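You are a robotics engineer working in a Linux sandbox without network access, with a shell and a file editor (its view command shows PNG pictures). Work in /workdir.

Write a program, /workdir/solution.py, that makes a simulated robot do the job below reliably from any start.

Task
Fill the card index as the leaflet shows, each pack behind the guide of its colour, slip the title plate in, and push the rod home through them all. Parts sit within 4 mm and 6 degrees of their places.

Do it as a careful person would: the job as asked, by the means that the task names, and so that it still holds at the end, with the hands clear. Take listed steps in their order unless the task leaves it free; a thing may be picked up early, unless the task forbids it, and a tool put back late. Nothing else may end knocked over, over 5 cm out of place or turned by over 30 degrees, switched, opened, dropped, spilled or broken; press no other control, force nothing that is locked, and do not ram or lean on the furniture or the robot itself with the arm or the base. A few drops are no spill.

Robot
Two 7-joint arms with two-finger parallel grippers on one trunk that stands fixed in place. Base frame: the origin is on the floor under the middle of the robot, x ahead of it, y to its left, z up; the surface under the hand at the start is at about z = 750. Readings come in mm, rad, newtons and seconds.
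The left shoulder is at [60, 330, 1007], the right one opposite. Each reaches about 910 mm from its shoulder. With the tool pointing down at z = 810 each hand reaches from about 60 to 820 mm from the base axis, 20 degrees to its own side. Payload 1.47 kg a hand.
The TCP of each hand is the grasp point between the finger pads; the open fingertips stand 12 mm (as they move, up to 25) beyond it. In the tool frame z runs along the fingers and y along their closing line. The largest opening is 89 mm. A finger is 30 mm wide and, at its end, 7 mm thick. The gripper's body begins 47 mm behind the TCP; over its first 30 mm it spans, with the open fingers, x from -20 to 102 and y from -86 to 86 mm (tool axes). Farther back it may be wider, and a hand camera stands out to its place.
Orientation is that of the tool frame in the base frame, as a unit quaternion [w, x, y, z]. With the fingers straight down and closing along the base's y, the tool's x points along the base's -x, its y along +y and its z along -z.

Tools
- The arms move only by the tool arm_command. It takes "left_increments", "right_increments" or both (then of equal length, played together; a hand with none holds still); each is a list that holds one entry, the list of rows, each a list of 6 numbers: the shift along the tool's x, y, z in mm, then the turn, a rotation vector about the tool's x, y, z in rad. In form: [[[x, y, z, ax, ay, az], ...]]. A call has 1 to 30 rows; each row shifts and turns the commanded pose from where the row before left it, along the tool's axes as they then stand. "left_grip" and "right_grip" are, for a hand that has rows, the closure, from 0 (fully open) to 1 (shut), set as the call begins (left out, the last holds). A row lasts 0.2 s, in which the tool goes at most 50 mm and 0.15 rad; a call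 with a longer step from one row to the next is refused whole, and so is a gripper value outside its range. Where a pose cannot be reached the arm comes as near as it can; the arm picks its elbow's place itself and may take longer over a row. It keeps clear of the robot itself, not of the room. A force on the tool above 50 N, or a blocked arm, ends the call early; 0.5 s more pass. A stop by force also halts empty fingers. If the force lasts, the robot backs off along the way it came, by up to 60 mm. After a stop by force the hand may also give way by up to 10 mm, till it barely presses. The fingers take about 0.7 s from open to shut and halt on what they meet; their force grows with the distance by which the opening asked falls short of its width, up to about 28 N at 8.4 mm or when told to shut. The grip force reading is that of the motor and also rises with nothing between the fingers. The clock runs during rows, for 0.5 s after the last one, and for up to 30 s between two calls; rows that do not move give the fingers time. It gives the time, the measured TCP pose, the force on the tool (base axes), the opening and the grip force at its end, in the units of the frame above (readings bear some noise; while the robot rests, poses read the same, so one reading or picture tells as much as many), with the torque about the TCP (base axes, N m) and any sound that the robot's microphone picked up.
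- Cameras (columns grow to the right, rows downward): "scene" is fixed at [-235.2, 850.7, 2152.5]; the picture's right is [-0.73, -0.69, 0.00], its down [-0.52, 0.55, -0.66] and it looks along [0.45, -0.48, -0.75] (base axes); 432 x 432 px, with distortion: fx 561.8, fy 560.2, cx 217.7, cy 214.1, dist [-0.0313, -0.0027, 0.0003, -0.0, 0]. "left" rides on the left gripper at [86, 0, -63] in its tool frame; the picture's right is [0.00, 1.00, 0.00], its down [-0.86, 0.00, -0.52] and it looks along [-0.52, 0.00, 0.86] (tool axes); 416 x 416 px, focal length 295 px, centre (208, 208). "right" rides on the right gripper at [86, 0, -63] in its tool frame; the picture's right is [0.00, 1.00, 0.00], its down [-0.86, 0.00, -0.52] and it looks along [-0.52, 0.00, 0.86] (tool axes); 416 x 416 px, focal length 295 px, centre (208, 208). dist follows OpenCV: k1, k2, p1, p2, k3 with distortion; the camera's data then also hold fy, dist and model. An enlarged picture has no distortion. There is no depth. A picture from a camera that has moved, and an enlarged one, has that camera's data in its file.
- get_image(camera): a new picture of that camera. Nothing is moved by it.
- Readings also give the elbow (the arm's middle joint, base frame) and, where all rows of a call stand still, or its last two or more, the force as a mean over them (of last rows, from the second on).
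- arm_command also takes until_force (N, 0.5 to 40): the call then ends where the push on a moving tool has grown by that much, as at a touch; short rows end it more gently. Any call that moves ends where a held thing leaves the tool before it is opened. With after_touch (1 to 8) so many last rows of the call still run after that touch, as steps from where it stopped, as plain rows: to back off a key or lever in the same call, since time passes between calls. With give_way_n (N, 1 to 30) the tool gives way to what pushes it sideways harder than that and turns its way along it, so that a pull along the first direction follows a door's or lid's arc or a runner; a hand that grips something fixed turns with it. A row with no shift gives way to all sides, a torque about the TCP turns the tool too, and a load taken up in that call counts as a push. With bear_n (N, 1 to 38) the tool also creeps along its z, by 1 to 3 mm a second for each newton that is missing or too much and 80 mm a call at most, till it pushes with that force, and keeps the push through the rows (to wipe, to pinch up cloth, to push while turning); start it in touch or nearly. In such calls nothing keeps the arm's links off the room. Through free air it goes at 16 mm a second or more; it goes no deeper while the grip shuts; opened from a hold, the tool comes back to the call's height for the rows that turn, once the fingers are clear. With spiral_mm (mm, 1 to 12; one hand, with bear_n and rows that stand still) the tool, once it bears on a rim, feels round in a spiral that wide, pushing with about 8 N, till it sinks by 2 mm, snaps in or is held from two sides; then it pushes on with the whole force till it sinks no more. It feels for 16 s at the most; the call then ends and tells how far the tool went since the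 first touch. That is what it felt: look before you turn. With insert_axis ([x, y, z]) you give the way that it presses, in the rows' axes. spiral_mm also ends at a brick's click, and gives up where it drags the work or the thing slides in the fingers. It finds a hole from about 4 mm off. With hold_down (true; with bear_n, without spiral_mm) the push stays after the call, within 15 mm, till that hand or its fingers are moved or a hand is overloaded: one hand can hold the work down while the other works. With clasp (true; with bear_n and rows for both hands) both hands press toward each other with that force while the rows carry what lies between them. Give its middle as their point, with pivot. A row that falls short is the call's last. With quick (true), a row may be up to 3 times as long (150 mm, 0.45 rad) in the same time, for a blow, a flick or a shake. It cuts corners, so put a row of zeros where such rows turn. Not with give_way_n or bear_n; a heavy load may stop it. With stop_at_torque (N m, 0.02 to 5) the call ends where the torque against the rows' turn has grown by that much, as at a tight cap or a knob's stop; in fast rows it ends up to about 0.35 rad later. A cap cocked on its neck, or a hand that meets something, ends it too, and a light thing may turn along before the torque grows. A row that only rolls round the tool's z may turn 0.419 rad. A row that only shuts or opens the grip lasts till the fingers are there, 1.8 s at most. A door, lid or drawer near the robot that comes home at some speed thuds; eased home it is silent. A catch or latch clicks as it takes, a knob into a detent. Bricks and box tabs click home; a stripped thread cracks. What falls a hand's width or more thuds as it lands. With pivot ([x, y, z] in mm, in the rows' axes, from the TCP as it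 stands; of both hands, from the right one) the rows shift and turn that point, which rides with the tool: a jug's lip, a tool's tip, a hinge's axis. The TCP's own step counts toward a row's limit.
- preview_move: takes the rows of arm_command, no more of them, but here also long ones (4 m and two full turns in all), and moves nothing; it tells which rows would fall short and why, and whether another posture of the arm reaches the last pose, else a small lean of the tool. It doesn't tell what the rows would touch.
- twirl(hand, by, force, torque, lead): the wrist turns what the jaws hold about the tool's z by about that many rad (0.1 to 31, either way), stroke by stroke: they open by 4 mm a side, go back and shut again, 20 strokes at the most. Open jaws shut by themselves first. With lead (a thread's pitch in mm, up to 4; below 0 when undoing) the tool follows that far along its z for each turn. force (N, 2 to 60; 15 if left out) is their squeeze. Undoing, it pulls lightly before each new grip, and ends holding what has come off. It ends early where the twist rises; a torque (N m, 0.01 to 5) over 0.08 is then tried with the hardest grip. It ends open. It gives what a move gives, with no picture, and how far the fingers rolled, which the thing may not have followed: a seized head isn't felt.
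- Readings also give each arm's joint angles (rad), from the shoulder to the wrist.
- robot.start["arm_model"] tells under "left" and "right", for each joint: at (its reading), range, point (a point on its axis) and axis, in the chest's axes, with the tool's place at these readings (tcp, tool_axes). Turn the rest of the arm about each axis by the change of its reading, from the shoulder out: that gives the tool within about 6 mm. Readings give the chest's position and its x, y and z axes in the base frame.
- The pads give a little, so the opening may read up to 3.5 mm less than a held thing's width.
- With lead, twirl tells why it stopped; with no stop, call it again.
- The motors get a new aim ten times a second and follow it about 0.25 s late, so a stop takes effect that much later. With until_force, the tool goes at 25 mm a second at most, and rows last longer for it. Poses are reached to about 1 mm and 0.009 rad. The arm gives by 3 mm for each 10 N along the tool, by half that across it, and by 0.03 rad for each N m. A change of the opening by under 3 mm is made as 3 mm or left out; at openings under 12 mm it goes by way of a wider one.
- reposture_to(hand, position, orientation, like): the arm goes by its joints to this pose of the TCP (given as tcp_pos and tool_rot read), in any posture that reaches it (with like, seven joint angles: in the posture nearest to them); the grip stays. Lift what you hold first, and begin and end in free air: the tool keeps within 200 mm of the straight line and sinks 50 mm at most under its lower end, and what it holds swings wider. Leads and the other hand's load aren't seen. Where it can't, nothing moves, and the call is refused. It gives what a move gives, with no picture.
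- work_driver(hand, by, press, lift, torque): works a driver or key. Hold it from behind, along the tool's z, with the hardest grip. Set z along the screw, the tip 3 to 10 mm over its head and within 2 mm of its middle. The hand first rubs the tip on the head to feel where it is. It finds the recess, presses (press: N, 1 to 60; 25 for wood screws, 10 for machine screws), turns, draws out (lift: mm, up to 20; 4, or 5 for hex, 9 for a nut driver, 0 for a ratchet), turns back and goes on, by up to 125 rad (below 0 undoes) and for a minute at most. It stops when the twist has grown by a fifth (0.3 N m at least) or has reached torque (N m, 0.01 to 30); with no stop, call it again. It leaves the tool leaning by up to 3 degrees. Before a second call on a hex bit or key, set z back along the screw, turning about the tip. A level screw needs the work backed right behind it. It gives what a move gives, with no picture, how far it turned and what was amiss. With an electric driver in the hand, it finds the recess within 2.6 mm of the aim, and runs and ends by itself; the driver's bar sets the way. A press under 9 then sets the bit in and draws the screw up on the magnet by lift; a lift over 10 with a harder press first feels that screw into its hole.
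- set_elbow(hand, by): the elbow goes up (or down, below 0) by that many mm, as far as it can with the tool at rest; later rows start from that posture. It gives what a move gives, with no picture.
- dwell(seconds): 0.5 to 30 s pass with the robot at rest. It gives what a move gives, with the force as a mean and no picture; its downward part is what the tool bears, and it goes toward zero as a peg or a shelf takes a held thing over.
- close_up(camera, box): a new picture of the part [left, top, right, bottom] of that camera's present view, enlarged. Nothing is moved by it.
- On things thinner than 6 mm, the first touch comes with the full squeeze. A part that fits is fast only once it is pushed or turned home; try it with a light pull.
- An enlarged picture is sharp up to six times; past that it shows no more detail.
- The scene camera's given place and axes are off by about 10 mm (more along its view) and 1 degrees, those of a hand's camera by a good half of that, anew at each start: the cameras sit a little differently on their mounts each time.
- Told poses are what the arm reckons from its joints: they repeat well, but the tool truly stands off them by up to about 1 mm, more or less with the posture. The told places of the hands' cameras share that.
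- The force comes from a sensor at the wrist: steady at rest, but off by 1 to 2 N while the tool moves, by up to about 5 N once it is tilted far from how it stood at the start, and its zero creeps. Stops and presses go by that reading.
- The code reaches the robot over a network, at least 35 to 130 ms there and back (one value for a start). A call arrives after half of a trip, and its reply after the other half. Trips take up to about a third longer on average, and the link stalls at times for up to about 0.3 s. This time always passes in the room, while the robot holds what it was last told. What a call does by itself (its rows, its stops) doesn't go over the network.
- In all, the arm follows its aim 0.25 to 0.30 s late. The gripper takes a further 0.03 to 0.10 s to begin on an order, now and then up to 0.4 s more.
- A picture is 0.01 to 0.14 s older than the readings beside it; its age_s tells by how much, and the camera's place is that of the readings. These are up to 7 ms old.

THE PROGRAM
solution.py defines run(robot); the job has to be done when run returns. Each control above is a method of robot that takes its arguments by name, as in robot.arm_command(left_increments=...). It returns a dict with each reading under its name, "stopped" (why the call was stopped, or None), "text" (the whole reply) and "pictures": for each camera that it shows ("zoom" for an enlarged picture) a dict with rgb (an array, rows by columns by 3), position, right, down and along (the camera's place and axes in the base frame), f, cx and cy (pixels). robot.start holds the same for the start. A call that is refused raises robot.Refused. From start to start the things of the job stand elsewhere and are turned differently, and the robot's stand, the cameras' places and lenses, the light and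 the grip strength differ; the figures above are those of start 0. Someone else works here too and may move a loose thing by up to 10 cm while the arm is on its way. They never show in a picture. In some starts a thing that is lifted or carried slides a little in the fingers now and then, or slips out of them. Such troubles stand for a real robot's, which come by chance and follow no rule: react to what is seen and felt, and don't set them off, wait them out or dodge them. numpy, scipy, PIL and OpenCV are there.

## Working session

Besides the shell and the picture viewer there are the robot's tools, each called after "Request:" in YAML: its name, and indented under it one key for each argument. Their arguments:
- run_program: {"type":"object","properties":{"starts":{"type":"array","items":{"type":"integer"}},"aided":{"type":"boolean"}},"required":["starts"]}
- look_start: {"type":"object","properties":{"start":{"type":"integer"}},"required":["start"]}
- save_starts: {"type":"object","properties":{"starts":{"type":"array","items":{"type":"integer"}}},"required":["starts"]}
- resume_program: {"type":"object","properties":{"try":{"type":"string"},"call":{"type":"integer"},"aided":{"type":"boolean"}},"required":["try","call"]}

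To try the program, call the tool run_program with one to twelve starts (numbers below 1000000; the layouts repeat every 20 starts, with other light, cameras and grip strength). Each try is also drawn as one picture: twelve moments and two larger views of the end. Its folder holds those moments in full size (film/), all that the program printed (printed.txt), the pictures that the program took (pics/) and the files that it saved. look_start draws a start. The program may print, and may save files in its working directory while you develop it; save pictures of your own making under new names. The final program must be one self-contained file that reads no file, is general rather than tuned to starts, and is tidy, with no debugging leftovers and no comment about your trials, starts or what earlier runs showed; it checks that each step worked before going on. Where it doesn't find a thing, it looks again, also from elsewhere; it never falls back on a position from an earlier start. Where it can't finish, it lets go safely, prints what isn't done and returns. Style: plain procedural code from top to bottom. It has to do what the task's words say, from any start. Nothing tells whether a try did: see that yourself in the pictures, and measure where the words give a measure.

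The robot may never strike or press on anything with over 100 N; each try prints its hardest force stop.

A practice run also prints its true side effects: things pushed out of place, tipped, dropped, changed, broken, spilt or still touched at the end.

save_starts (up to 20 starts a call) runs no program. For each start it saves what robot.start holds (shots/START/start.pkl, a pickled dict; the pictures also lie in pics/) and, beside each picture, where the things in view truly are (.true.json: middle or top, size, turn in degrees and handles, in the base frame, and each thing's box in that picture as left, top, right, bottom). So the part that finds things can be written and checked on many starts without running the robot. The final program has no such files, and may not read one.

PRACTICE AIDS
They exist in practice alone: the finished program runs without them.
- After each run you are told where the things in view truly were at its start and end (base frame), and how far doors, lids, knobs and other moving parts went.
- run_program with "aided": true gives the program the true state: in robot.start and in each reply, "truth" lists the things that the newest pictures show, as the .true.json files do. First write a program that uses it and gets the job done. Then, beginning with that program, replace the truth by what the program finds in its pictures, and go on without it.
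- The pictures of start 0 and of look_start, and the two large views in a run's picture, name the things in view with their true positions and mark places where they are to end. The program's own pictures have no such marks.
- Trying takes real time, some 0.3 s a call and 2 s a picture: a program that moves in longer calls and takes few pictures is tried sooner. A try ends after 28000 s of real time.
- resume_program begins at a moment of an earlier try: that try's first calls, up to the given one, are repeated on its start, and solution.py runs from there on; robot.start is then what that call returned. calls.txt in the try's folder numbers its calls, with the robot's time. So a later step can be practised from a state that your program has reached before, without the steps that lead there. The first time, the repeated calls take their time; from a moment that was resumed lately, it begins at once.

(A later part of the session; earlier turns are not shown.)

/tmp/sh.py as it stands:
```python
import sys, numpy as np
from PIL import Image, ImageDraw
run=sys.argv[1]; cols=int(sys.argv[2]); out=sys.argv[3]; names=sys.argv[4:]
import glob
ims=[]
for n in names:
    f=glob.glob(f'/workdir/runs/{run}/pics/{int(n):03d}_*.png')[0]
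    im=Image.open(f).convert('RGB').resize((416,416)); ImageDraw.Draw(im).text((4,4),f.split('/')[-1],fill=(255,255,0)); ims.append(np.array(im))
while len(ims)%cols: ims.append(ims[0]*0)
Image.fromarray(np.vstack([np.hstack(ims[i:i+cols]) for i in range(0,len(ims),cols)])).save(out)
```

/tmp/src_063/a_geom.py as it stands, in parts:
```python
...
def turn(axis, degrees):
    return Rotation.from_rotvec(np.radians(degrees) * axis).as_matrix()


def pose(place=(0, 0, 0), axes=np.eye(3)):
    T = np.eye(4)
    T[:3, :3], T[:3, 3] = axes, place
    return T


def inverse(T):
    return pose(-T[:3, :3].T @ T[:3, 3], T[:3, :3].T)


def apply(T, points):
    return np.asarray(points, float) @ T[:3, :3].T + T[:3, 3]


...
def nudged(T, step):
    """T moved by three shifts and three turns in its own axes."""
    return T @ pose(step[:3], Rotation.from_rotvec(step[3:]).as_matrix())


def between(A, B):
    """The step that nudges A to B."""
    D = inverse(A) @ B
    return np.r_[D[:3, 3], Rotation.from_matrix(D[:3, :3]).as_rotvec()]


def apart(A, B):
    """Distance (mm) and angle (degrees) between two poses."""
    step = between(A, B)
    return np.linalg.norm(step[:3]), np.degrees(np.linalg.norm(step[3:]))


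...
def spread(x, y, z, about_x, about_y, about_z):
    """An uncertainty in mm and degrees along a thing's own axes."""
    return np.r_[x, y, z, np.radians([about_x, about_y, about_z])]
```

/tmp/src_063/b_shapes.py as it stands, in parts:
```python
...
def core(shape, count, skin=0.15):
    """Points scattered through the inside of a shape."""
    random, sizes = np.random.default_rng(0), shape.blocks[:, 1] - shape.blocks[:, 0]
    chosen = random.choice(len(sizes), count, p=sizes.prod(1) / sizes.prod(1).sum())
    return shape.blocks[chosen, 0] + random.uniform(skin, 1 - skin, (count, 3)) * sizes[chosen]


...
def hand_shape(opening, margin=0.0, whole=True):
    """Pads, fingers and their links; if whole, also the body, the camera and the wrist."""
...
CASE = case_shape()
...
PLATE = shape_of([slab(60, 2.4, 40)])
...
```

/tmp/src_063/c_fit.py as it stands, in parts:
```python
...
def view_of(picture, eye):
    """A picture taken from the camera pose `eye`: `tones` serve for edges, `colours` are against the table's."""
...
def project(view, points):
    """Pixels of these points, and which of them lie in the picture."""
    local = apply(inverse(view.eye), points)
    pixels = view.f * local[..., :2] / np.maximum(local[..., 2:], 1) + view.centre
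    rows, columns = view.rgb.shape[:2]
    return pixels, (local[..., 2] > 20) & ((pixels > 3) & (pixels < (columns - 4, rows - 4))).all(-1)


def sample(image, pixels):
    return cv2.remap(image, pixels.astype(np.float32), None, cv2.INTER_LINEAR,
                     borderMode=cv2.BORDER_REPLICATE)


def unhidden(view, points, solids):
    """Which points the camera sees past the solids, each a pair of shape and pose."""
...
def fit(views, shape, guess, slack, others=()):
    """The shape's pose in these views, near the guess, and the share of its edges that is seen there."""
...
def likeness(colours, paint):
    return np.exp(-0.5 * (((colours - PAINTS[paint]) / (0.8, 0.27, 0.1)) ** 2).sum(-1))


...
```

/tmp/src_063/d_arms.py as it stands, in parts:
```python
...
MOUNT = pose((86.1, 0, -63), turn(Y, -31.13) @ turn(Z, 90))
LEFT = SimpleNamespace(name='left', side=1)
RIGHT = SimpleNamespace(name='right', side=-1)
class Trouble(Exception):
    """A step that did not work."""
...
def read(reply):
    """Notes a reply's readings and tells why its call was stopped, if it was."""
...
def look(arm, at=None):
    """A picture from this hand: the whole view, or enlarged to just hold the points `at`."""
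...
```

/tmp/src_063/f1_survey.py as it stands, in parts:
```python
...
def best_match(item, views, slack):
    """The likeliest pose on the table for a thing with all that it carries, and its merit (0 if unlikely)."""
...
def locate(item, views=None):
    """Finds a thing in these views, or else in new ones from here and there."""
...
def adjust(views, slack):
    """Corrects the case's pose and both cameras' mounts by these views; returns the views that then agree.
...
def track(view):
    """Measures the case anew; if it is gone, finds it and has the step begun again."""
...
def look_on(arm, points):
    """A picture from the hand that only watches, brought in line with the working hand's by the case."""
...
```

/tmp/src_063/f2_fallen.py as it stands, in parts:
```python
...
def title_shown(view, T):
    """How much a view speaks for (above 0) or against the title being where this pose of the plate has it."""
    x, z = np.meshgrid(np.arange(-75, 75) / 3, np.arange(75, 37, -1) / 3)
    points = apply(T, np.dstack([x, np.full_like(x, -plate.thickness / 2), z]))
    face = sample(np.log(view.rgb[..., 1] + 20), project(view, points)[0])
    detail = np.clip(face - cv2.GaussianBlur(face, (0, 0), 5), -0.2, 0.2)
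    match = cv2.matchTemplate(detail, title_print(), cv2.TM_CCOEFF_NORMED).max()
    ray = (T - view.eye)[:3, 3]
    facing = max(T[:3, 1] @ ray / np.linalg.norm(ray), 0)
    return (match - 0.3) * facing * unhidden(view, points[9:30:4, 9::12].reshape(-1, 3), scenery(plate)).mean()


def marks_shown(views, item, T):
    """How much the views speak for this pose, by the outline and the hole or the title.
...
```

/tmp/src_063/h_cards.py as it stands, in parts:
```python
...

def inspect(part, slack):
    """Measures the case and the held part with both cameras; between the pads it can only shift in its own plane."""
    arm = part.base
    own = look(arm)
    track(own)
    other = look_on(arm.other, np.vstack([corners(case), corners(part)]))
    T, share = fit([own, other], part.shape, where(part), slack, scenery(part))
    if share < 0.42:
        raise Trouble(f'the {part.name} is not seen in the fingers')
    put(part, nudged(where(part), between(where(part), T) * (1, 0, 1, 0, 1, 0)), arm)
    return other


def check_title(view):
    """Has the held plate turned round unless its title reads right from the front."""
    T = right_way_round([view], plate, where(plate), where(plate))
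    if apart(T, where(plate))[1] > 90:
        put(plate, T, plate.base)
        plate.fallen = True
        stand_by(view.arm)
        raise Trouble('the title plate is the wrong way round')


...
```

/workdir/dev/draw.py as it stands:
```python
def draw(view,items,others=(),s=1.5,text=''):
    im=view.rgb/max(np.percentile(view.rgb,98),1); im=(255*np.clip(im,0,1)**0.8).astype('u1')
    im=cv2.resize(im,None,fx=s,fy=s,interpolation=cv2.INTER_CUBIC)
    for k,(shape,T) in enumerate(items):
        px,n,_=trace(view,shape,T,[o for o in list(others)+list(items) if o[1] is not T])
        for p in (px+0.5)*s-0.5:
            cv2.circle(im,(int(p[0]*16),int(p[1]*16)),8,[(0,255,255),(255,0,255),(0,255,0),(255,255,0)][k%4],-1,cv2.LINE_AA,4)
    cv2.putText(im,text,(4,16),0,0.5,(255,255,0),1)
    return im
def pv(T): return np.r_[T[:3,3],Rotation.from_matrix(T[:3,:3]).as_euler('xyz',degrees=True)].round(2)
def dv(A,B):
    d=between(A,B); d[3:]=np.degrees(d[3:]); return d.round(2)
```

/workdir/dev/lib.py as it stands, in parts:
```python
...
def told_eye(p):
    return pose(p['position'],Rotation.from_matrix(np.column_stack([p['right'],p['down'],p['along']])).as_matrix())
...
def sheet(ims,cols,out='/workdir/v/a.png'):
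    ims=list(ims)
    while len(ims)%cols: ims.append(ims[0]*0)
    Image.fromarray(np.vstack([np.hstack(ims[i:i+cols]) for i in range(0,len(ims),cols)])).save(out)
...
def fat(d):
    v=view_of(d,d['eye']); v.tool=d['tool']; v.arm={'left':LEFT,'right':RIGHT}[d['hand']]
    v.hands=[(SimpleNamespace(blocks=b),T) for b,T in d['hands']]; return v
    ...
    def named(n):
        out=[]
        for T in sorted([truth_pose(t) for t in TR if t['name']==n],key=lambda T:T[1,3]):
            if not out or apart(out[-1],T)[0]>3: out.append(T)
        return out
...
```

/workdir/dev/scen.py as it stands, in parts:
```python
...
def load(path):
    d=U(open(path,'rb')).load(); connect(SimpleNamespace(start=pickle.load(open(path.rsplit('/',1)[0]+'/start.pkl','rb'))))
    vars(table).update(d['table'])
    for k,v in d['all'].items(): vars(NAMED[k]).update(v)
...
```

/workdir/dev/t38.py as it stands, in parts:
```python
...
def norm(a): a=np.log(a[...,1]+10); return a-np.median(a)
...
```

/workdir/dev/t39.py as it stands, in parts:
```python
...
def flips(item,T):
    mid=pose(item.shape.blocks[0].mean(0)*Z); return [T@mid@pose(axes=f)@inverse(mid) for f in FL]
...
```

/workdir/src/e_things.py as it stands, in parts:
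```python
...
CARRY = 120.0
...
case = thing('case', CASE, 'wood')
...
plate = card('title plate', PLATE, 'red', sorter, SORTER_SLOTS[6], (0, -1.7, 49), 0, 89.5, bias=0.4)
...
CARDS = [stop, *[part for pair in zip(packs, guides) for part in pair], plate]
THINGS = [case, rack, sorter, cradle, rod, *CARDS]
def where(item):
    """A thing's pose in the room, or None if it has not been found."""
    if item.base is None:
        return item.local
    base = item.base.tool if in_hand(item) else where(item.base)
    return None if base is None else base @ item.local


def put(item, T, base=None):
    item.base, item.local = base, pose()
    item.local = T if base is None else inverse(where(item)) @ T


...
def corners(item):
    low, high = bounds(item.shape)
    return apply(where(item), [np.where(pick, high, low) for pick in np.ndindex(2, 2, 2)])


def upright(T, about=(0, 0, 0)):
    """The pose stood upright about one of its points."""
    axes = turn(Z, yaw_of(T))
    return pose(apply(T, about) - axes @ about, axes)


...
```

```bash
cd /workdir && cat > dev/t45.py <<'EOF'
exec(open('/workdir/dev/lib.py').read())
def pic(run,n):
    f=glob.glob(f'/workdir/runs/{run}/pics/{n:03d}_*.json')[0]; d=json.load(open(f)); d['rgb']=np.array(Image.open(f[:-5]+'.png').convert('RGB')); return d
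run='063_start562'
own=pic(run,707); w=pic(run,709)
print({k:v for k,v in w.items() if k!='rgb'}, w['rgb'].shape)
tool=told_eye(own)@inverse(MOUNT)
v=view_of(w,told_eye(w)); v.hands=[(hand_shape(2.4,2.5,True),tool)]
scenery=lambda *a:[]
T0=tool@inverse(plate.grips[0])
mid=pose(20*Z); FL=(np.eye(3),turn(X,180),turn(Y,180),turn(Z,180))
ims=[]
for sl in (spread(4,1,4,.5,3,.5),spread(8,3,8,.5,3,.5)):
    T,q=fit([v],PLATE,T0,sl); print(q,between(T0,T))
    print([round(marks_shown([v],plate,T@mid@pose(axes=f)@inverse(mid))) for f in FL])
    x, z = np.meshgrid(np.arange(-100, 100) / 3, np.arange(130, -10, -1) / 3)
    points = apply(T, np.dstack([x, np.full_like(x, -plate.thickness / 2), z]))
    ims.append(cv2.resize(sample(v.rgb,project(v,points)[0]).astype(np.uint8),(600,420)))
sheet(ims,2)
EOF
OMP_NUM_THREADS=1 python3 dev/t45.py; python3 /tmp/sh.py 063_start562 2 v/b.png 707 709
```

```text
{'position': [141.8, -7.0, 1050.9], 'right': [-0.0916, 0.9958, -0.0051], 'down': [0.5846, 0.0579, 0.8093], 'along': [0.8062, 0.0712, -0.5874], 'f': 780.8, 'cx': 198.7, 'cy': 201.4, 'age_s': 0.023} (416, 416, 3)
0.4949671186330696 [-1.29 -0.16 -1.66 -0.    0.01 -0.  ]
[-78, 0, 23, 0]
0.5280093769947277 [-0.73 -1.52 -7.2  -0.   -0.01  0.  ]
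[-65, 0, -22, 0]
```

View /workdir/v/a.png

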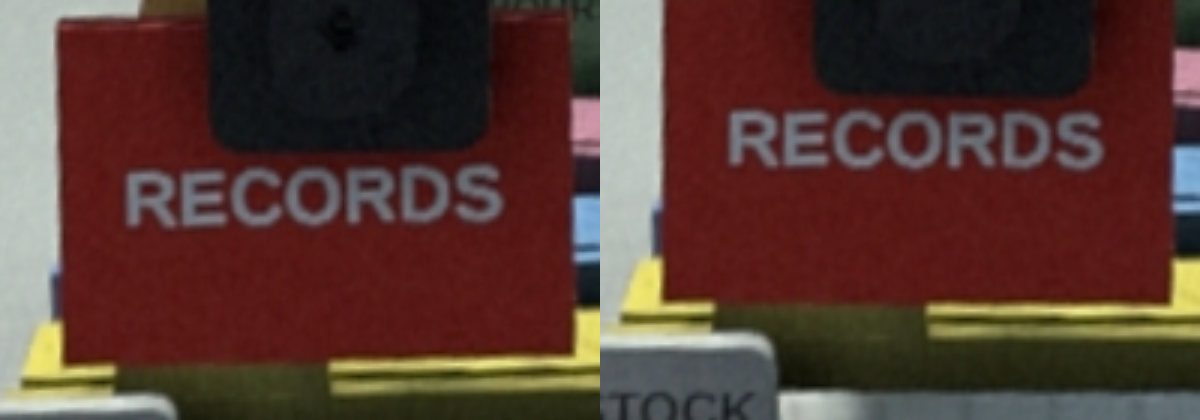

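View /workdir/v/b.png

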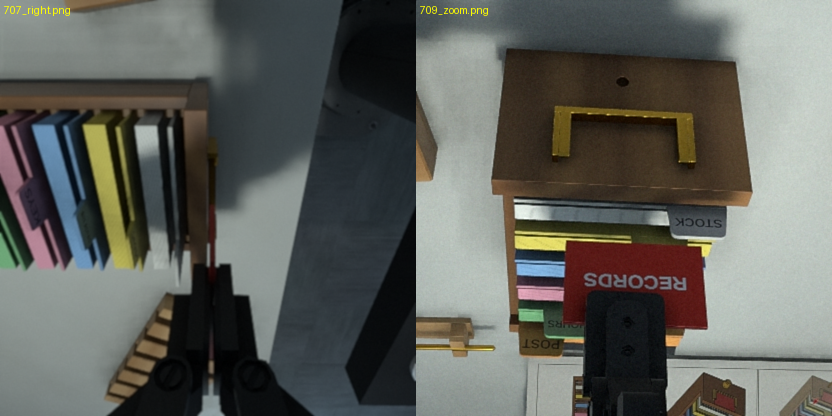

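```bash
cd /workdir && cat >> dev/lib.py <<'EOF'
def cpic(run,n):
    f=glob.glob(f'/workdir/runs/{run}/pics/{n:03d}_*.json')[0]; d=json.load(open(f)); d['rgb']=np.array(Image.open(f[:-5]+'.png').convert('RGB')); d['file']=f; return d
def numbers(run): return sorted({int(f.split('/')[-1].split('_')[0]) for f in glob.glob(f'/workdir/runs/{run}/pics/*.json')})
def cview(run,n,arm=None,opening=89):
    d=cpic(run,n); arm=arm or (LEFT if 'left' in d['file'].split('/')[-1] else RIGHT)
    tool=told_eye(d)@inverse(MOUNT); v=view_of(d,tool@arm.mount); v.tool=tool; v.arm=arm; v.hands=[(hand_shape(opening,2.5,False),tool)]; return v
def ccalib(run):
    LEFT.mount=RIGHT.mount=MOUNT
    N=[n for n in numbers(run) if n>0]; V=[cview(run,n) for n in N[:4]]; locate(case,V)
    C=[cview(run,n) for n in N[4:12]]
    for slack in (spread(7, 7, 7, 1, 1, 2), spread(5, 5, 5, 1, 1, 1), spread(2, 2, 2, 0.6, 0.6, 0.6)): ag=adjust(C,slack)
    print('calibrated',len(ag),[between(MOUNT,a.mount) for a in (LEFT,RIGHT)])
    for v in V: v.eye=v.tool@v.arm.mount
    return V,N
EOF
cat > dev/t45.py <<'EOF'
exec(open('/workdir/dev/lib.py').read())
run='063_start562'
V,N=ccalib(run)
own=cview(run,707,opening=2.4); w=cview(run,709,LEFT); w.hands.append((hand_shape(2.4,2.5,True),own.tool))
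for it in THINGS[1:]: it.base=None; it.local=None
T,m=best_match(case,[w,own],spread(4,4,1,.2,.2,2)); case.local=T; print(pv(T) if 'pv' in dir() else T,m)
for p in CARDS[:-1]: p.base,p.local=case,p.seat
track(own)
T, share = fit([w], CASE, case.local, spread(2.5, 2.5, 1.5, 0.3, 0.3, 0.5), scenery(case)); print('look_on',share,between(case.local,T))
w.eye = case.local @ inverse(T) @ w.eye
T0=own.tool@inverse(plate.grips[0])
mid=pose(20*Z); FL=(np.eye(3),turn(X,180),turn(Y,180),turn(Z,180))
ims=[]
for sl in (spread(4,1,4,.5,3,.5),spread(8,3,8,.5,3,.5)):
    T,q=fit([own,w],PLATE,T0,sl,scenery(plate)); print(q,between(T0,T))
    T=nudged(T0,between(T0,T)*(1,0,1,0,1,0))
    print([round(marks_shown([w],plate,T@mid@pose(axes=f)@inverse(mid))) for f in FL])
    x, z = np.meshgrid(np.arange(-100, 100) / 3, np.arange(130, -10, -1) / 3)
    points = apply(T, np.dstack([x, np.full_like(x, -plate.thickness / 2), z]))
    im=cv2.resize(sample(w.rgb,project(w,points)[0]).astype(np.uint8),(600,420)); cv2.rectangle(im,(30,30),(570,390),(0,255,0),1); ims.append(im)
sheet(ims,2)
EOF
OMP_NUM_THREADS=1 python3 dev/t45.py
```

```text
calibrated 8 [array([  3.95,   0.76, -13.04,   0.  ,  -0.  ,   0.01]), array([  0.7 ,  -5.06, -11.55,   0.  ,  -0.01,  -0.01])]
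[473.52 -38.12 749.33   0.25   0.03   0.21] 0.0Traceback (most recent call last):
  File "/workdir/dev/t45.py", line 8, in <module>
    track(own)
    ~~~~~^^^^^
  File "/workdir/src/f1_survey.py", line 152, in track
    locate(case)
    ~~~~~~^^^^^^
  File "/workdir/src/f1_survey.py", line 55, in locate
    views = views or overview(ahead)
                     ~~~~~~~~^^^^^^^
  File "/workdir/src/f1_survey.py", line 24, in overview
    for arm in sorted((RIGHT, LEFT), key=lambda arm: arm.tool[0, 3], reverse=True):
               ~~~~~~^^^^^^^^^^^^^^^^^^^^^^^^^^^^^^^^^^^^^^^^^^^^^^^^^^^^^^^^^^^^^
  File "/workdir/src/f1_survey.py", line 24, in <lambda>
    for arm in sorted((RIGHT, LEFT), key=lambda arm: arm.tool[0, 3], reverse=True):
                                                     ^^^^^^^^
AttributeError: 'types.SimpleNamespace' object has no attribute 'tool'
```

View /workdir/v/a.png

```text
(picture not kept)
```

```bash
cd /workdir && python3 - <<'EOF'
s=open('dev/t45.py').read()
s=s.replace("T,m=best_match(case,[w,own],spread(4,4,1,.2,.2,2)); case.local=T; print(pv(T) if 'pv' in dir() else T,m)","case.local=own.tool@inverse(plate.grips[0])@inverse(pose((0,-1.3,CARRY)))")
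open('dev/t45.py','w').write(s)
EOF
OMP_NUM_THREADS=1 python3 dev/t45.py
```

```text
calibrated 8 [array([  3.95,   0.76, -13.04,   0.  ,  -0.  ,   0.01]), array([  0.7 ,  -5.06, -11.55,   0.  ,  -0.01,  -0.01])]
look_on 0.7917748824980236 [ 2.06  2.68 -0.7  -0.    0.    0.01]
0.5774334830853479 [-5.33 -1.21  2.36 -0.    0.01  0.  ]
[111, 0, -21, 0]
0.56218934349838 [-5.33 -1.17 -8.06  0.01  0.    0.  ]
[-81, 0, -18, 0]
```

View /workdir/v/a.png

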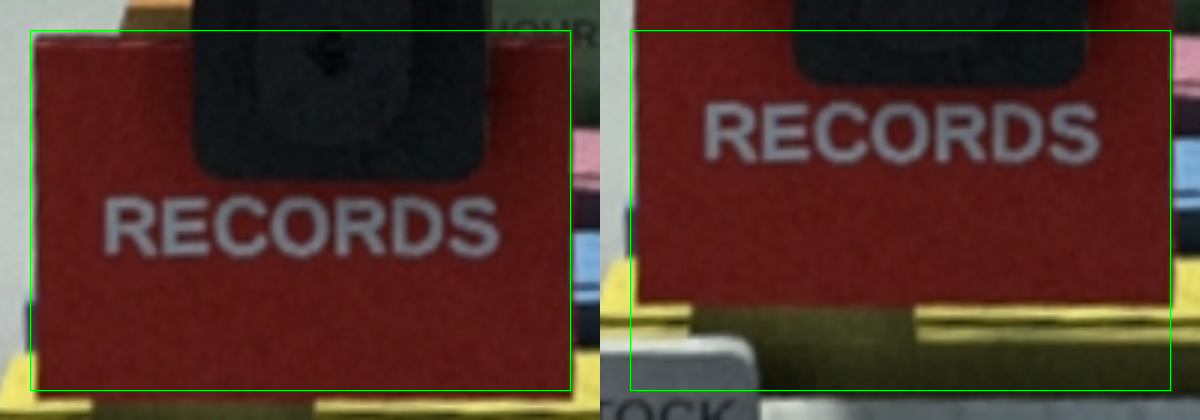

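```bash
cd /workdir && cat dev/t39.py; ls runs | wc -l; ls runs/*/views.pks | wc -l; cat dev/rec.py; cat dev/trace.py
```

```text
exec(open('/workdir/dev/lib.py').read())
ALL=pickle.load(open('/workdir/dev/held.pkl','rb')); named={t.name:t for t in THINGS}
FL=(np.eye(3),turn(X,180),turn(Y,180),turn(Z,180))
def flips(item,T):
    mid=pose(item.shape.blocks[0].mean(0)*Z); return [T@mid@pose(axes=f)@inverse(mid) for f in FL]
scenery=lambda *a:[]
for d in ALL:
    if d['name']=='title plate':
        v=fat(d['other']); print(d['run'],np.array([marks_shown([v],plate,T) for T in flips(plate,d['T'])]).round())
for d in pickle.load(open('/workdir/dev/flips.pkl','rb')):
    it=named[d['name']]; V=[fat(v) for v in d['views']]; t=time.time(); scenery=lambda *a:d['others']
    R=np.array([[marks_shown(sub,it,T) for T in flips(it,d['T'])] for sub in (V,V[:4])]); R-=R[:,:1]
    print(d['run'],d['name'],round(time.time()-t,2),*R.round())
193
94

# ---- recovery logging
SN=[0]
def snap(tag):
    SN[0]+=1; p=LEFT.robot.close_up(camera='scene',box=[120,130,330,340])['pictures']['zoom']['rgb']; Image.fromarray(p).save(f's{SN[0]:02d}_{tag}.jpg')
def _tell(grip,width): return f"w{width} at {apply(grip,fingertip(width)*Z).round()} dir {grip[:3,2].round(1)} cam {grip[:3,0].round(1)}"
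_seek=seek
def seek(item):
    global DRAW
    DRAW=False; t=time.process_time()
    try: _seek(item)
    finally: DRAW=True
    log('REC seek',item.name,pv(where(item)),'in case',pv(inverse(case.local)@where(item)),f'cpu {time.process_time()-t:.0f}')
_spot=spot
def spot(views,item,near,guesses):
    T=_spot(views,item,near,guesses); SN[0]+=1
    Image.fromarray(np.hstack([draw(v,[(item.shape,T)] if T is not None else [],scenery(item),s=1) for v in views])).save(f's{SN[0]:02d}_spot.jpg'); return T
_pp=plan_pick
def plan_pick(item,skews):
    t=time.process_time(); r=_pp(item,skews); log('REC plan',len(skews),f'cpu {time.process_time()-t:.0f}',r and (r.arm.name,_tell(r.grip,r.width),float(r.opening),r.skew[1,1:3].round(1))); return r
_drag=drag
def drag(item,arm,a,b): log('REC drag',arm.name,(b-a)[:2,3].round(),a[:3,2].round(1)); _drag(item,arm,a,b)
_ph=plan_handover
def plan_handover(part):
    r=_ph(part); log('REC hand',_tell(r[0],part.thickness),pv(r[1]),'turn',round(apart(part.base.tool,r[1])[1])); return r
import glob
_fit=fit; COUNT=[0]; DRAW=True
def name_of(shape):
    n=[t.name for t in THINGS if t.shape is shape]
    return (n[0] if len(n)==1 else 'pack') if n else 'group'
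_bm=best_match
def best_match(item,views,slack):
    r=_bm(item,views,slack); log('  match',item.name,round(r[1],2),pv(r[0])); return r
def fit(views,shape,guess,slack,others=()):
    T,q=_fit(views,shape,guess,slack,others)
    if name_of(shape)=='group': return T,q
    COUNT[0]+=1
    log(f'  fit {COUNT[0]:03d} {name_of(shape)}',''.join(v.arm.name[0] for v in views),round(q,2),'d',dv(guess,T),'at',pv(T))
    if DRAW and len(views)<3 and name_of(shape)!='group': Image.fromarray(np.hstack([draw(v,[(shape,T)],others,text=f'{COUNT[0]} {q:.2f}') for v in views])).save(f'f{COUNT[0]:03d}.jpg',quality=88)
    return T,q
ELB={'left':400,'right':400}
_read=read; LAST=[None]
def read(reply):
    s=_read(reply); LAST[0]=reply
    if s: log('  STOP',reply['time_s'],s[:150])
    for h in ('left','right'):
        e=reply.get(h+'_elbow')
        if e is not None and abs(e[1])>ELB[h]+5 and reply['time_s']>12: ELB[h]=abs(e[1]); log('  ELBOW',h,e,reply['time_s'])
    if 'sound' in reply and reply['sound']: log('  SOUND',reply['time_s'],reply['sound'])
    return s
_glide=glide
def glide(arm,*goals,**o):
    s=_glide(arm,*goals,**o)
    if 'until_force' in o or s: log('  glide',LAST[0]['time_s'],arm.name,o,'miss',dv(goals[-1],arm.tool),'F',arm.force,'w',arm.opening,bool(s))
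    if s=='out of reach': log('  SHORT',arm.name,pv(arm.tool),'goal',pv(goals[-1]),'other',pv(arm.other.tool),[l for l in LAST[0]['text'].split('\n') if not l.startswith(('left_','right_','chest','time'))][:3],'J',LEFT.joints,RIGHT.joints)
    return s
_jaws=set_jaws
def set_jaws(arm,opening):
    _jaws(arm,opening); log('  jaws',LAST[0]['time_s'],arm.name,opening,arm.opening,LAST[0][arm.name+'_gripper_force'],'F',arm.force)
_settle=settle
def settle(arm,goal,tip=(0,0,0)):
    t=LAST[0]['time_s']; _settle(arm,goal,tip); log('  settle',arm.name,round(LAST[0]['time_s']-t,1),(apply(arm.tool,tip)-apply(goal,tip)).round(2),round(apart(arm.tool,goal)[1],2),'F',arm.force,'w',arm.opening,'j3',arm.joints[2])
_painted=painted
def painted(views,shape,T,paint,others=()):
    r=_painted(views,shape,T,paint,others)
    if len(views)==1: log('  paint',paint,round(r,2))
    return r
_look=look; VIEWS=open('views.pks','wb')
def look(arm,at=None):
    v=_look(arm,at); pickle.dump(slim(v),VIEWS); VIEWS.flush(); return v
def slim(v): return dict(rgb=v.rgb.astype('u1'),f=v.f,cx=v.centre[0]+.5,cy=v.centre[1]+.5,eye=v.eye,tool=v.tool,hand=v.arm.name,hands=[(s.blocks,T) for s,T in v.hands])
class Counted:
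    def __init__(s,r,start=None,n=0): s.r=r; s.start=start or r.start; s.n=n; s.Refused=r.Refused
    def __getattr__(s,k):
        def call(**a):
            s.n+=1; return getattr(s.r,k)(**a)
        return call
def _named(): return {t.name:t for t in THINGS+[LEFT,RIGHT]}
class _P(pickle.Pickler):
    def persistent_id(s,o): return o.name if any(o is t for t in _named().values()) else ('MOUNT' if o is MOUNT else None)
class _U(pickle.Unpickler):
    def persistent_load(s,k): return MOUNT if k=='MOUNT' else _named()[k]
def checkpoint(tag):
    R=LEFT.robot
    if R.n<45 or not glob.glob('start.pkl'): pickle.dump(R.start,open('start.pkl','wb'))
    keep=lambda t:{k:v for k,v in vars(t).items() if k not in ('shape','robot','grips','seat','lowest','paint')}
    _P(open(f'cp{R.n}.pkl','wb')).dump(dict(n=R.n,table=vars(table),all={k:keep(t) for k,t in _named().items()}))
    log('==',tag,'call',R.n,'t',LAST[0]['time_s'])
def restore(robot,path):
    d=_U(open(path,'rb')).load(); connect(Counted(robot,pickle.load(open(path.rsplit('/',1)[0]+'/start.pkl','rb')),d['n']))
    vars(table).update(d['table'])
    for k,v in d['all'].items(): vars(_named()[k]).update(v)
```

```bash
cd /workdir && grep -l "held.pkl" dev/*.py; python3 - <<'EOF'
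exec(open('/workdir/dev/lib.py').read())
ALL=pickle.load(open('/workdir/dev/held.pkl','rb')); print(len(ALL), ALL[0].keys())
from collections import Counter
print(Counter(d['name'] for d in ALL)); print(Counter(d['run'] for d in ALL))
print({k:(type(v),getattr(v,'shape',None)) for k,v in ALL[0].items()})
EOF
grep -n "held.pkl" -B25 $(grep -l "dump.*held.pkl\|held.pkl','wb" dev/*.py | head -1) | head -50; nproc
```

```text
dev/t36.py
dev/t37.py
dev/t38.py
dev/t39.py
dev/t42.py
487 dict_keys(['run', 'name', 'T', 'own', 'other'])
Counter({'orange guide': 51, 'green guide': 40, 'back stop': 39, 'pink guide': 37, 'orange pack': 35, 'green pack': 35, 'blue pack': 35, 'grey guide': 34, 'pink pack': 33, 'yellow guide': 32, 'blue guide': 30, 'yellow pack': 30, 'grey pack': 30, 'title plate': 26})
Counter({'041_start303': 22, '040_start304': 20, '039_start222': 18, '041_start304': 18, '042_start106': 18, '043_start309': 18, '039_start223': 16, '040_start303': 16, '045_start314': 16, '045_start315': 16, '060_start548': 16, '031_start215': 15, '035_start219': 15, '040_start305': 15, '035_start223': 14, '039_start218': 14, '039_start219': 14, '040_start302': 14, '040_start307': 14, '042_start307': 14, '043_start304': 14, '043_start308': 14, '043_start310': 14, '045_start316': 14, '045_start318': 14, '047_start502': 14, '047_start519': 14, '040_start306': 13, '031_start214': 10, '044_start304': 10, '030_start209': 9, '031_start216': 6, '035_start218': 6, '043_start306': 6, '030_start212': 3, '035_start222': 2, '035_start220': 1})
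{'run': (<class 'str'>, None), 'name': (<class 'str'>, None), 'T': (<class 'numpy.ndarray'>, (4, 4)), 'own': (<class 'dict'>, None), 'other': (<class 'dict'>, None)}
5-for f in sorted(glob.glob('/workdir/runs/0[3-6]*/views.pks')):
6-    run=f.split('/')[3]; L=open(f'/workdir/runs/{run}/log.txt').read()
7-    try: D=load_views(run)
8-    except Exception: continue
9-    step=None
10-    for l in L.split('\n'):
11-        m=re.match(r'== (.*?) call',l)
12-        if m: step=m[1]
13-        m=re.match(r'\s+fit \d+ (.*?) (lr|rl) ([\d.]+) d \[(.*?)\] at \[(.*?)\]',l)
14-        if m:
15-            p=np.array(m[5].split(),float)
16-            if 862<p[2]<878 and abs(p[3])<2 and abs(p[5]+90)<25:
17-                out.append((run,step,m[2],pose(p[:3],Rotation.from_euler('xyz',p[3:],degrees=True).as_matrix())))
18-    # match to views
19-    res=[]
20-    i=0
21-    for o in [o for o in out if o[0]==run and len(o)==4]:
22-        T=o[3]
23-        while i<len(D)-1:
24-            a,b=D[i],D[i+1]; loc=apply(inverse(T),a['tool'][:3,3]); i+=1
25-            if a['hand'][0]==o[2][0] and b['hand'][0]==o[2][1] and a['f']<320 and abs(loc[1])<3 and abs(loc[0])<70 and 40<loc[2]<112 and b['tool'][0,3]<330 and a['tool'][2,3]>915:
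26-                res.append(dict(run=run,name=o[1],T=T,own=a,other=b)); break
27-    out=[]
28-    globals().setdefault('ALL',[]).extend(res)
29-print(len(ALL),sum(d['name']=='title plate' for d in ALL))
30:pickle.dump(ALL,open('/workdir/dev/held.pkl','wb'))
2
```

```bash
cd /workdir && cat > dev/t46.py <<'EOF'
exec(open('/workdir/dev/lib.py').read())
ALL=pickle.load(open('/workdir/dev/held.pkl','rb')); named={t.name:t for t in THINGS}
out=[]
for d in ALL:
    part=named[d['name']]
    for it in THINGS: it.base=None; it.local=None
    own,w=fat(d['own']),fat(d['other'])
    case.local=upright(d['T'])@inverse(pose((0,part.seat[1,3]+part.bias,d['T'][2,3]-750)))
    k=[c is part for c in CARDS].index(True)
    for p in CARDS[:k]: p.base,p.local=case,p.seat
    put(part,d['T'])
    T,s1=fit([own],CASE,upright(case.local),spread(3,3,1,.15,.15,1.2),scenery(case)); case.local=T
    T,s2=fit([w],CASE,case.local,spread(2.5,2.5,1.5,.3,.3,.5),scenery(case)); w.eye=case.local@inverse(T)@w.eye
    T,s=fit([own,w],part.shape,d['T'],spread(.7,.7,.7,.3,.7,.3),scenery(part))
    if min(s1,s2)>.48 and s>.42 and apart(T,d['T'])[0]<1.5:
        e=dict(d); e['other']=dict(d['other'],eye=w.eye); e['case']=case.local; e['T']=T; out.append(e)
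print(len(out)); pickle.dump(out,open('/workdir/dev/held2.pkl','wb'))
EOF
time OMP_NUM_THREADS=1 python3 dev/t46.py
```

```text
458
real	3m27.498s
user	3m9.733s
sys	0m4.731s
```

```bash
cd /workdir && ls -la dev/held2.pkl && cat > dev/t47.py <<'EOF'
exec(open('/workdir/dev/lib.py').read())
ALL=pickle.load(open('/workdir/dev/held2.pkl','rb')); named={t.name:t for t in THINGS}
half=int(sys.argv[1]); rng=np.random.default_rng(half)
def painted2(views, shape, T, paint, others=(), skin=0.02):
    points, samples = apply(T, core(shape, 400, skin)), [[0.0]]
    for view in views:
        pixels = project(view, points[unhidden(view, points, others)])[0]
        if len(pixels):
            samples.append(likeness(sample(view.colours, pixels[None])[0], paint))
    return np.concatenate(samples).mean()
R=[]
for n,d in enumerate(ALL):
    if n%2!=half: continue
    part=named[d['name']]
    if part is not plate and n%4>1: continue
    for it in THINGS: it.base=None; it.local=None
    own,w=fat(d['own']),fat(d['other']); case.local=d['case']
    k=[c is part for c in CARDS].index(True)
    for p in CARDS[:k]: p.base,p.local=case,p.seat
    others=scenery(part)
    for rep in range(6 if part is plate else 1):
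        g=d['T']@pose((rng.uniform(-6,6),0,rng.uniform(-6,6)),turn(Y,rng.uniform(-3,3)))
        slack=spread(4,1,4,.5,3,.5)*(1+rep%2)
        t=time.process_time(); T0,s0=fit([own,w],part.shape,g,slack,others); t0=time.process_time()-t
        fits=[fit([own,w],part.shape,g@pose(k*slack[2]*Z),slack*(1,1,.5,1,1,1),others) for k in (0,-1.2,1.2)]
        T1,s1=max(fits,key=lambda o:o[1]*painted2([w],part.shape,o[0],part.paint,others))
        T2,s2=max(fits,key=lambda o:o[1])
        e=[abs(between(d['T'],T)[[0,2]]).max() for T in (T0,T1,T2)]
        R.append((part is plate,*e,t0))
        if max(e)>1.5: print(d['run'],d['name'],rep,np.round(e,1),round(s0,2),round(s1,2),flush=True)
R=np.array(R)
for p in (0,1): print('plate' if p else 'cards',(R[:,0]==p).sum(),(R[R[:,0]==p,1:4]>1.5).sum(0),R[:,4].mean())
EOF
(OMP_NUM_THREADS=1 python3 dev/t47.py 0 > /tmp/t47a.txt 2>&1 & OMP_NUM_THREADS=1 python3 dev/t47.py 1 > /tmp/t47b.txt 2>&1; wait); tail -n 30 /tmp/t47a.txt /tmp/t47b.txt
```

```text
-rw-r--r-- 1 agent agent 477286749 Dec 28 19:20 dev/held2.pkl
==> /tmp/t47a.txt <==
035_start219 title plate 0 [0.1 5.  0.1] 0.74 0.59
035_start219 title plate 2 [0.  8.2 0. ] 0.74 0.61
035_start219 title plate 4 [0.  8.2 0.1] 0.74 0.61
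039_start222 title plate 0 [0.  8.5 0.1] 0.75 0.59
039_start222 title plate 1 [17. 17.  0.] 0.58 0.59
039_start222 title plate 3 [ 0.  17.2  0. ] 0.74 0.57
039_start222 title plate 4 [0.  8.1 0. ] 0.75 0.66
039_start222 title plate 5 [ 0.  16.5  0. ] 0.75 0.61
039_start222 title plate 2 [1.4 0.1 1.5] 0.75 0.75
039_start222 title plate 0 [0.1 8.6 0.1] 0.66 0.46
039_start222 title plate 3 [ 0.  14.8  0.1] 0.66 0.63
039_start222 title plate 4 [ 0.1 12.3  0. ] 0.65 0.47
039_start223 grey guide 0 [7.3 7.3 7.3] 0.76 0.76
040_start302 title plate 0 [0.1 5.9 0. ] 0.72 0.55
040_start305 title plate 1 [ 0.  15.7  0. ] 0.69 0.57
040_start305 title plate 2 [0.  7.7 0. ] 0.7 0.53
040_start305 title plate 3 [ 0.  15.7  0. ] 0.69 0.56
040_start305 title plate 4 [0.  4.6 0. ] 0.69 0.64
cards 113 [1 1 1] 0.08444635651006725
plate 36 [ 1 16  1] 0.08444635651006725

==> /tmp/t47b.txt <==
043_start309 title plate 2 [0.7 8.5 0.7] 0.7 0.56
043_start309 title plate 3 [8.7 8.5 0.7] 0.63 0.58
043_start309 title plate 4 [0.  8.5 0. ] 0.7 0.57
043_start309 title plate 5 [0.  8.3 0. ] 0.7 0.58
043_start310 title plate 0 [0.1 9.4 0.1] 0.7 0.54
043_start310 title plate 2 [0.1 9.4 0.1] 0.69 0.55
043_start310 title plate 3 [0.2 9.5 0.2] 0.7 0.55
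045_start314 title plate 0 [0.1 4.8 0.1] 0.72 0.66
045_start314 title plate 1 [ 0.1 16.4  0.1] 0.72 0.56
045_start314 title plate 2 [0.  6.2 0. ] 0.71 0.53
045_start314 title plate 3 [ 0.  16.2  0. ] 0.71 0.6
045_start314 title plate 4 [0.1 4.9 0.1] 0.72 0.66
045_start314 title plate 5 [ 0.1 12.8  0. ] 0.72 0.64
045_start315 title plate 1 [0.2 8.2 0.2] 0.72 0.66
045_start315 title plate 2 [0.1 8.2 0.2] 0.71 0.66
045_start315 title plate 3 [0.2 8.2 0.2] 0.71 0.67
045_start315 title plate 5 [0.2 8.2 0.2] 0.72 0.67
045_start316 title plate 0 [0.  5.2 0.1] 0.72 0.6
045_start316 title plate 1 [ 0.8 11.4  0. ] 0.68 0.59
045_start316 title plate 2 [3.9 4.  0. ] 0.64 0.65
045_start316 title plate 3 [0.  4.3 4. ] 0.72 0.64
045_start316 title plate 5 [0.  3.9 0. ] 0.72 0.64
045_start318 title plate 0 [ 0.  11.3  0.1] 0.71 0.48
045_start318 title plate 5 [ 0.3 16.1  0.9] 0.7 0.53
047_start502 title plate 1 [10.6  0.   0. ] 0.58 0.63
047_start519 title plate 3 [ 0.  16.1  0. ] 0.64 0.51
047_start519 title plate 4 [0.  5.3 0. ] 0.64 0.53
047_start519 title plate 5 [ 0.  16.5  0. ] 0.64 0.46
cards 103 [1 1 1] 0.07539151812107618
plate 120 [15 55  9] 0.07539151812107618
```

```bash
cd /workdir && python3 - <<'EOF'
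s=open('dev/t47.py').read()
a=s.index('def painted2'); b=s.index('R=[]')
s=s[:a]+'''def painted2(views, shape, T, paint, others=(), skin=0.02):
    view=views[0]
    points = apply(T, core(shape, 400, skin))
    pixels = project(view, points[unhidden(view, points, others)])[0]
    tones = sample(view.tones, pixels[None])[0][:,1:]
    return (np.linalg.norm(tones-np.median(tones,0),axis=1)<0.2).mean()
'''+s[b:]
s=s.replace("if max(e)>1.5: print","if max(e[1:])>1.5: print")
open('dev/t47.py','w').write(s)
EOF
(OMP_NUM_THREADS=1 python3 dev/t47.py 0 > /tmp/t47a.txt 2>&1 & OMP_NUM_THREADS=1 python3 dev/t47.py 1 > /tmp/t47b.txt 2>&1; wait); tail -n 30 /tmp/t47a.txt /tmp/t47b.txt
```

```text
==> /tmp/t47a.txt <==
039_start222 title plate 2 [1.4 1.5 1.5] 0.75 0.75
039_start223 grey guide 0 [7.3 7.3 7.3] 0.76 0.76
cards 113 [1 1 1] 0.07847970934228193
plate 36 [1 1 1] 0.07847970934228193

==> /tmp/t47b.txt <==
030_start212 back stop 0 [3.7 3.8 3.8] 0.81 0.81
039_start222 title plate 0 [0.3 0.2 1.6] 0.7 0.71
039_start222 title plate 1 [0.1 0.2 1.5] 0.73 0.71
041_start304 title plate 0 [5.5 0.1 5.5] 0.56 0.57
041_start304 title plate 1 [5.5 0.1 5.5] 0.56 0.57
041_start304 title plate 2 [2.2 2.2 2.2] 0.59 0.59
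041_start304 title plate 3 [5.5 1.8 5.4] 0.58 0.53
041_start304 title plate 4 [5.4 2.2 2.2] 0.56 0.59
041_start304 title plate 5 [5.5 2.4 5.5] 0.56 0.56
045_start316 title plate 3 [0.  4.3 4. ] 0.72 0.64
cards 103 [1 1 1] 0.07290427049327367
plate 120 [15  5  9] 0.07290427049327367
```

```bash
cd /workdir && python3 - <<'EOF'
s=open('src/f2_fallen.py').read()
s=s.replace("np.meshgrid(np.arange(-75, 75) / 3, np.arange(75, 37, -1) / 3)","np.meshgrid(np.arange(-81, 81) / 3, np.arange(99, 13, -1) / 3)")
s=s.replace("points[9:30:4, 9::12]","points[33:54:4, 15:-6:12]")
open('src/f2_fallen.py','w').write(s)
s=open('src/h_cards.py').read()
old=s[s.index("def inspect(part, slack):"):s.index("def check_title")]
new='''def evenness(view, part, T):
    """How much of the part's face would show one and the same hue, were it at this pose."""
    points = apply(T, core(part.shape, 400, 0.02))
    seen = unhidden(view, points, scenery(part))
    hues = sample(view.tones, project(view, points)[0][None])[0, seen, 1:]
    return (np.linalg.norm(hues - np.median(hues, axis=0), axis=1) < 0.2).mean() if seen.any() else 0


def inspect(part, slack):
    """Measures the case and the held part with both cameras; between the pads it can only shift in its own plane.

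    The cards behind it have edges like its own, so fits from several heights are compared."""
    arm = part.base
    own = look(arm)
    track(own)
    other = look_on(arm.other, np.vstack([corners(case), corners(part)]))
    fits = [fit([own, other], part.shape, where(part) @ pose(k * slack[2] * Z), slack * (1, 1, 0.5, 1, 1, 1),
                scenery(part)) for k in (0, -1.2, 1.2)]
    T, share = max(fits, key=lambda option: option[1] * evenness(other, part, option[0]))
    if share < 0.42:
        raise Trouble(f'the {part.name} is not seen in the fingers')
    put(part, nudged(where(part), between(where(part), T) * (1, 0, 1, 0, 1, 0)), arm)
    return other


'''
s=s.replace(old,new)
open('src/h_cards.py','w').write(s)
EOF
cat >> dev/t39.py <<'EOF'
scenery=lambda *a:[]
R=[]
for d in ALL:
    if d['name']=='title plate':
        v=fat(d['other'])
        R.append([np.subtract(*[marks_shown([v],plate,T) for T in flips(plate,d['T']@pose(dz*Z))[:3:2]]) for dz in (-9,-5,0,5,9)])
print(np.array(R).round())
EOF
OMP_NUM_THREADS=1 python3 dev/t39.py 2>&1 | cut -c1-150; OMP_NUM_THREADS=1 python3 dev/t45.py; OMP_NUM_THREADS=1 python3 dev/t43.py
```

```text
031_start215 [83.  0. 19.  0.]
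035_start219 [ 65.   0. 132.   0.]
039_start218 [143.   0.  43.   0.]
039_start222 [101.   0.  28.   0.]
039_start222 [78.  0. 18.  0.]
039_start222 [96.  0. 28.  0.]
039_start222 [85.  0. 22.  0.]
039_start222 [173.   0.  59.   0.]
040_start302 [144.   0.  45.   0.]
040_start303 [108.   0.  30.   0.]
040_start304 [84.  0. 20.  0.]
040_start305 [110.   0.  30.   0.]
040_start307 [73.  0. 10.  0.]
041_start303 [131.   0.  42.   0.]
041_start304 [164.   0.  58.   0.]
043_start304 [99.  0. 26.  0.]
043_start308 [117.   0.  32.   0.]
043_start309 [129.   0.  37.   0.]
043_start310 [122.   0.  33.   0.]
045_start314 [183.   0.  71.   0.]
045_start315 [140.   0.  40.   0.]
045_start316 [138.   0.  38.   0.]
045_start318 [139.   0.  41.   0.]
047_start502 [113.   0.  30.   0.]
047_start519 [109.   0.  28.   0.]
060_start548 [143.   0.  43.   0.]
039_start218/ pink pack 0.37 [   0. -127. -127.    0.] [  0. -57. -57.   0.]
039_start218/ pink guide 0.31 [   0. -228. -221. -111.] [  0. -87. -83. -33.]
039_start218/ blue guide 0.32 [   0. -395. -402. -162.] [   0. -184. -193.  -75.]
039_start218/ title plate 0.31 [    0. -1199.  -790. -1199.] [   0. -484. -337. -484.]
039_start218/ title plate 0.31 [    0. -1257.  -797. -1257.] [   0. -477. -318. -477.]
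039_start218/ title plate 0.32 [    0. -1375.  -878. -1375.] [   0. -579. -380. -579.]
039_start219/ orange guide 0.33 [   0. -435. -456. -312.] [   0. -203. -226. -139.]
039_start219/ blue pack 0.3 [  0. -64. -64.  -0.] [  0. -22. -22.  -0.]
039_start219/ blue guide 0.32 [   0. -433. -429. -160.] [   0. -202. -197.  -61.]
039_start219/ blue guide 0.29 [   0. -439. -443. -166.] [   0. -213. -217.  -72.]
039_start219/ blue guide 0.3 [   0. -431. -434. -193.] [   0. -211. -211.  -86.]
039_start219/ title plate 0.29 [   0. -414.  706. -414.] [  0. -91. 229. -91.]
039_start220/ blue pack 0.32 [  0. -58. -58.  -0.] [  0. -16. -16.   0.]
039_start220/ blue guide 0.31 [   0. -377. -388. -187.] [   0. -152. -160.  -83.]
039_start220/ yellow guide 0.28 [   0. -183. -183. -257.] [   0.  -85.  -85. -122.]
039_start220/ title plate 0.3 [    0. -1191.  -771. -1191.] [   0. -449. -332. -449.]
039_start220/ title plate 0.29 [    0. -1244.  -761. -1244.] [   0. -482. -330. -482.]
039_start221/ green guide 0.32 [   0. -435. -448. -290.] [   0. -218. -233. -136.]
039_start221/ blue guide 0.3 [   0. -237. -236. -108.] [   0. -108. -108.  -45.]
039_start221/ yellow pack 0.28 [  0. -57. -57.  -0.] [  0. -20. -20.  -0.]
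039_start221/ title plate 0.29 [   0. -115.  173. -106.] [  0. -28.  43. -22.]
039_start222/ back stop 0.3 [   0. -136. -136.   -0.] [  0. -73. -73.   0.]
039_start222/ orange guide 0.35 [   0. -279. -255. -245.] [   0. -126. -115. -112.]
039_start222/ orange guide 0.29 [   0. -222. -332. -279.] [   0. -107. -162. -137.]
039_start222/ green guide 0.31 [   0. -341. -352. -157.] [   0. -163. -161.  -62.]
039_start222/ yellow pack 0.34 [  0. -49. -49.   0.] [  0. -16. -16.  -0.]
039_start222/ grey pack 0.38 [  0. -73. -73.   0.] [  0. -22. -22.  -0.]
039_start222/ title plate 0.31 [    0. -1132.  -688. -1132.] [   0. -528. -325. -528.]
039_start223/ orange pack 0.31 [   0. -127. -127.    0.] [  0. -58. -58.   0.]
039_start223/ green pack 0.31 [  0. -32. -32.  -0.] [ 0. -9. -9.  0.]
039_start223/ green guide 0.31 [   0. -363. -292. -252.] [   0. -158. -119. -124.]
039_start223/ green guide 0.29 [   0. -447. -319. -302.] [   0. -227. -155. -150.]
039_start223/ green guide 0.3 [   0. -435. -288. -300.] [   0. -222. -141. -151.]
039_start223/ green guide 0.3 [   0. -444. -259. -300.] [   0. -225. -130. -151.]
039_start223/ green guide 0.33 [   0. -439. -388. -292.] [   0. -224. -189. -151.]
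039_start223/ yellow guide 0.31 [   0. -271. -304. -183.] [   0.  -95. -109.  -50.]
039_start223/ title plate 0.29 [   0. -496.    0. -524.] [   0. -212.    0. -236.]
039_start223/ title plate 0.6 [   0. -461.    0. -523.] [   0. -173.    0. -223.]
039_start223/ title plate 0.29 [   0. -482.    0. -488.] [   0. -206.    0. -217.]
039_start223/ title plate 0.33 [   0. -473.    0. -492.] [   0. -195.    0. -208.]
039_start223/ title plate 0.3 [   0. -545.    0. -486.] [   0. -249.    0. -203.]
039_start223/ title plate 0.34 [   0. -477.    0. -488.] [   0. -186.    0. -221.]
039_start223/ title plate 0.4 [   0. -491.    0. -452.] [   0. -207.    0. -199.]
039_start223/ title plate 0.3 [   0. -458.    0. -453.] [   0. -190.    0. -188.]
040_start300/ green pack 0.28 [  0. -26. -26.   0.] [ 0. -8. -8. -0.]
040_start306/ orange guide 0.3 [   0.  -73.  -73. -149.] [  0. -25. -24. -56.]
040_start306/ grey guide 0.26 [   0. -126. -123.   -8.] [  0. -54. -54.  -6.]
040_start306/ grey guide 0.26 [   0. -138. -147.   -3.] [  0. -70. -68.   1.]
043_start300/ grey guide 0.29 [   0. -186. -186. -205.] [  0. -80. -82. -87.]
043_start306/ green pack 0.32 [  0. -91. -91.   0.] [  0. -38. -38.   0.]
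043_start306/ green pack 0.31 [  0. -92. -92.   0.] [  0. -38. -38.   0.]
043_start306/ pink guide 0.33 [   0. -239. -258. -119.] [   0. -109. -121.  -51.]
043_start308/ orange pack 0.3 [  0. -86. -86.   0.] [  0. -26. -26.   0.]
043_start308/ blue guide 0.27 [   0. -115. -115. -150.] [  0. -46. -46. -69.]
045_start314/ orange guide 0.29 [   0. -136. -134. -224.] [  0. -48. -47. -90.]
045_start317/ grey guide 0.29 [   0. -182. -178. -229.] [  0. -75. -75. -97.]
047_start519/ orange pack 0.27 [  0. -47. -47.   0.] [  0. -18. -18.   0.]
050_start519/ back stop 0.26 [   0. -134. -134.    0.] [  0. -67. -67.   0.]
050_start519/ back stop 0.35 [   0. -110. -110.    0.] [  0. -66. -66.   0.]
535 green pack 0.09 [  0. -16. -16.   0.] [ 0. -2. -2.  0.]
[[  89.  108.   64.   23.   49.]
 [-115. -118.  -66.  -60.   60.]
 [ 103.  103.  100.   37.   60.]
 [  90.  107.   73.   22.   45.]
 [  83.  100.   60.   21.   48.]
 [  76.   90.   68.   20.   37.]
 [  84.  105.   64.   21.   50.]
 [  99.   99.  113.   78.   55.]
 [ 100.  107.   99.   26.   56.]
 [  93.  104.   79.   24.   47.]
 [  89.  109.   65.   22.    2.]
 [  89.  101.   80.   20.   35.]
 [  88.  108.   62.   10.    5.]
 [ -75.   91.   90.   23.   23.]
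 [ -81.   87.  107.   63.   21.]
 [  81.   91.   72.   16.   19.]
 [ 100.  111.   85.   25.   53.]
 [  99.   96.   92.   32.   46.]
 [ 104.  115.   88.   27.   59.]
 [ 101.  101.  112.   85.   52.]
 [ 102.  105.  100.   22.   38.]
 [ 108.  117.  100.   27.   58.]
 [ 100.  100.   98.   25.   38.]
 [ 100.  117.   83.   26.   38.]
 [ 100.  120.   81.   25.   22.]
 [ 104.  105.  101.   27.   52.]]
calibrated 8 [array([  3.95,   0.76, -13.04,   0.  ,  -0.  ,   0.01]), array([  0.7 ,  -5.06, -11.55,   0.  ,  -0.01,  -0.01])]
look_on 0.7917748824980236 [ 2.06  2.68 -0.7  -0.    0.    0.01]
0.5774334830853479 [-5.33 -1.21  2.36 -0.    0.01  0.  ]
[111, 0, 26, 0]
0.56218934349838 [-5.33 -1.17 -8.06  0.01  0.    0.  ]
[174, 0, 79, 0]
[ 375.43 -127.1   891.39  179.78    0.21  -15.18]
sorter [ 351.93 -216.24  750.39    0.01    0.07  -13.36] 0.720630064101237 [-5.05  4.25  0.41  0.01  0.07  1.75]
old [ 5.48 -0.48 -0.37 -0.14 -0.06 -0.36] 0.77 0.3
new [ 0.94 -0.34  0.01 -0.03 -0.01 -0.01] 0.77 0.3
0.5596012042993925 [ 374.87 -123.47  760.16    0.81    0.02  -13.38]
[14, -29, -9, -19]
[79, -44, 14, -11]
0.7416663556315924 [374.22   7.37 869.04  -0.05   0.05 -88.76]
[-10, 0, -10, 0]
```

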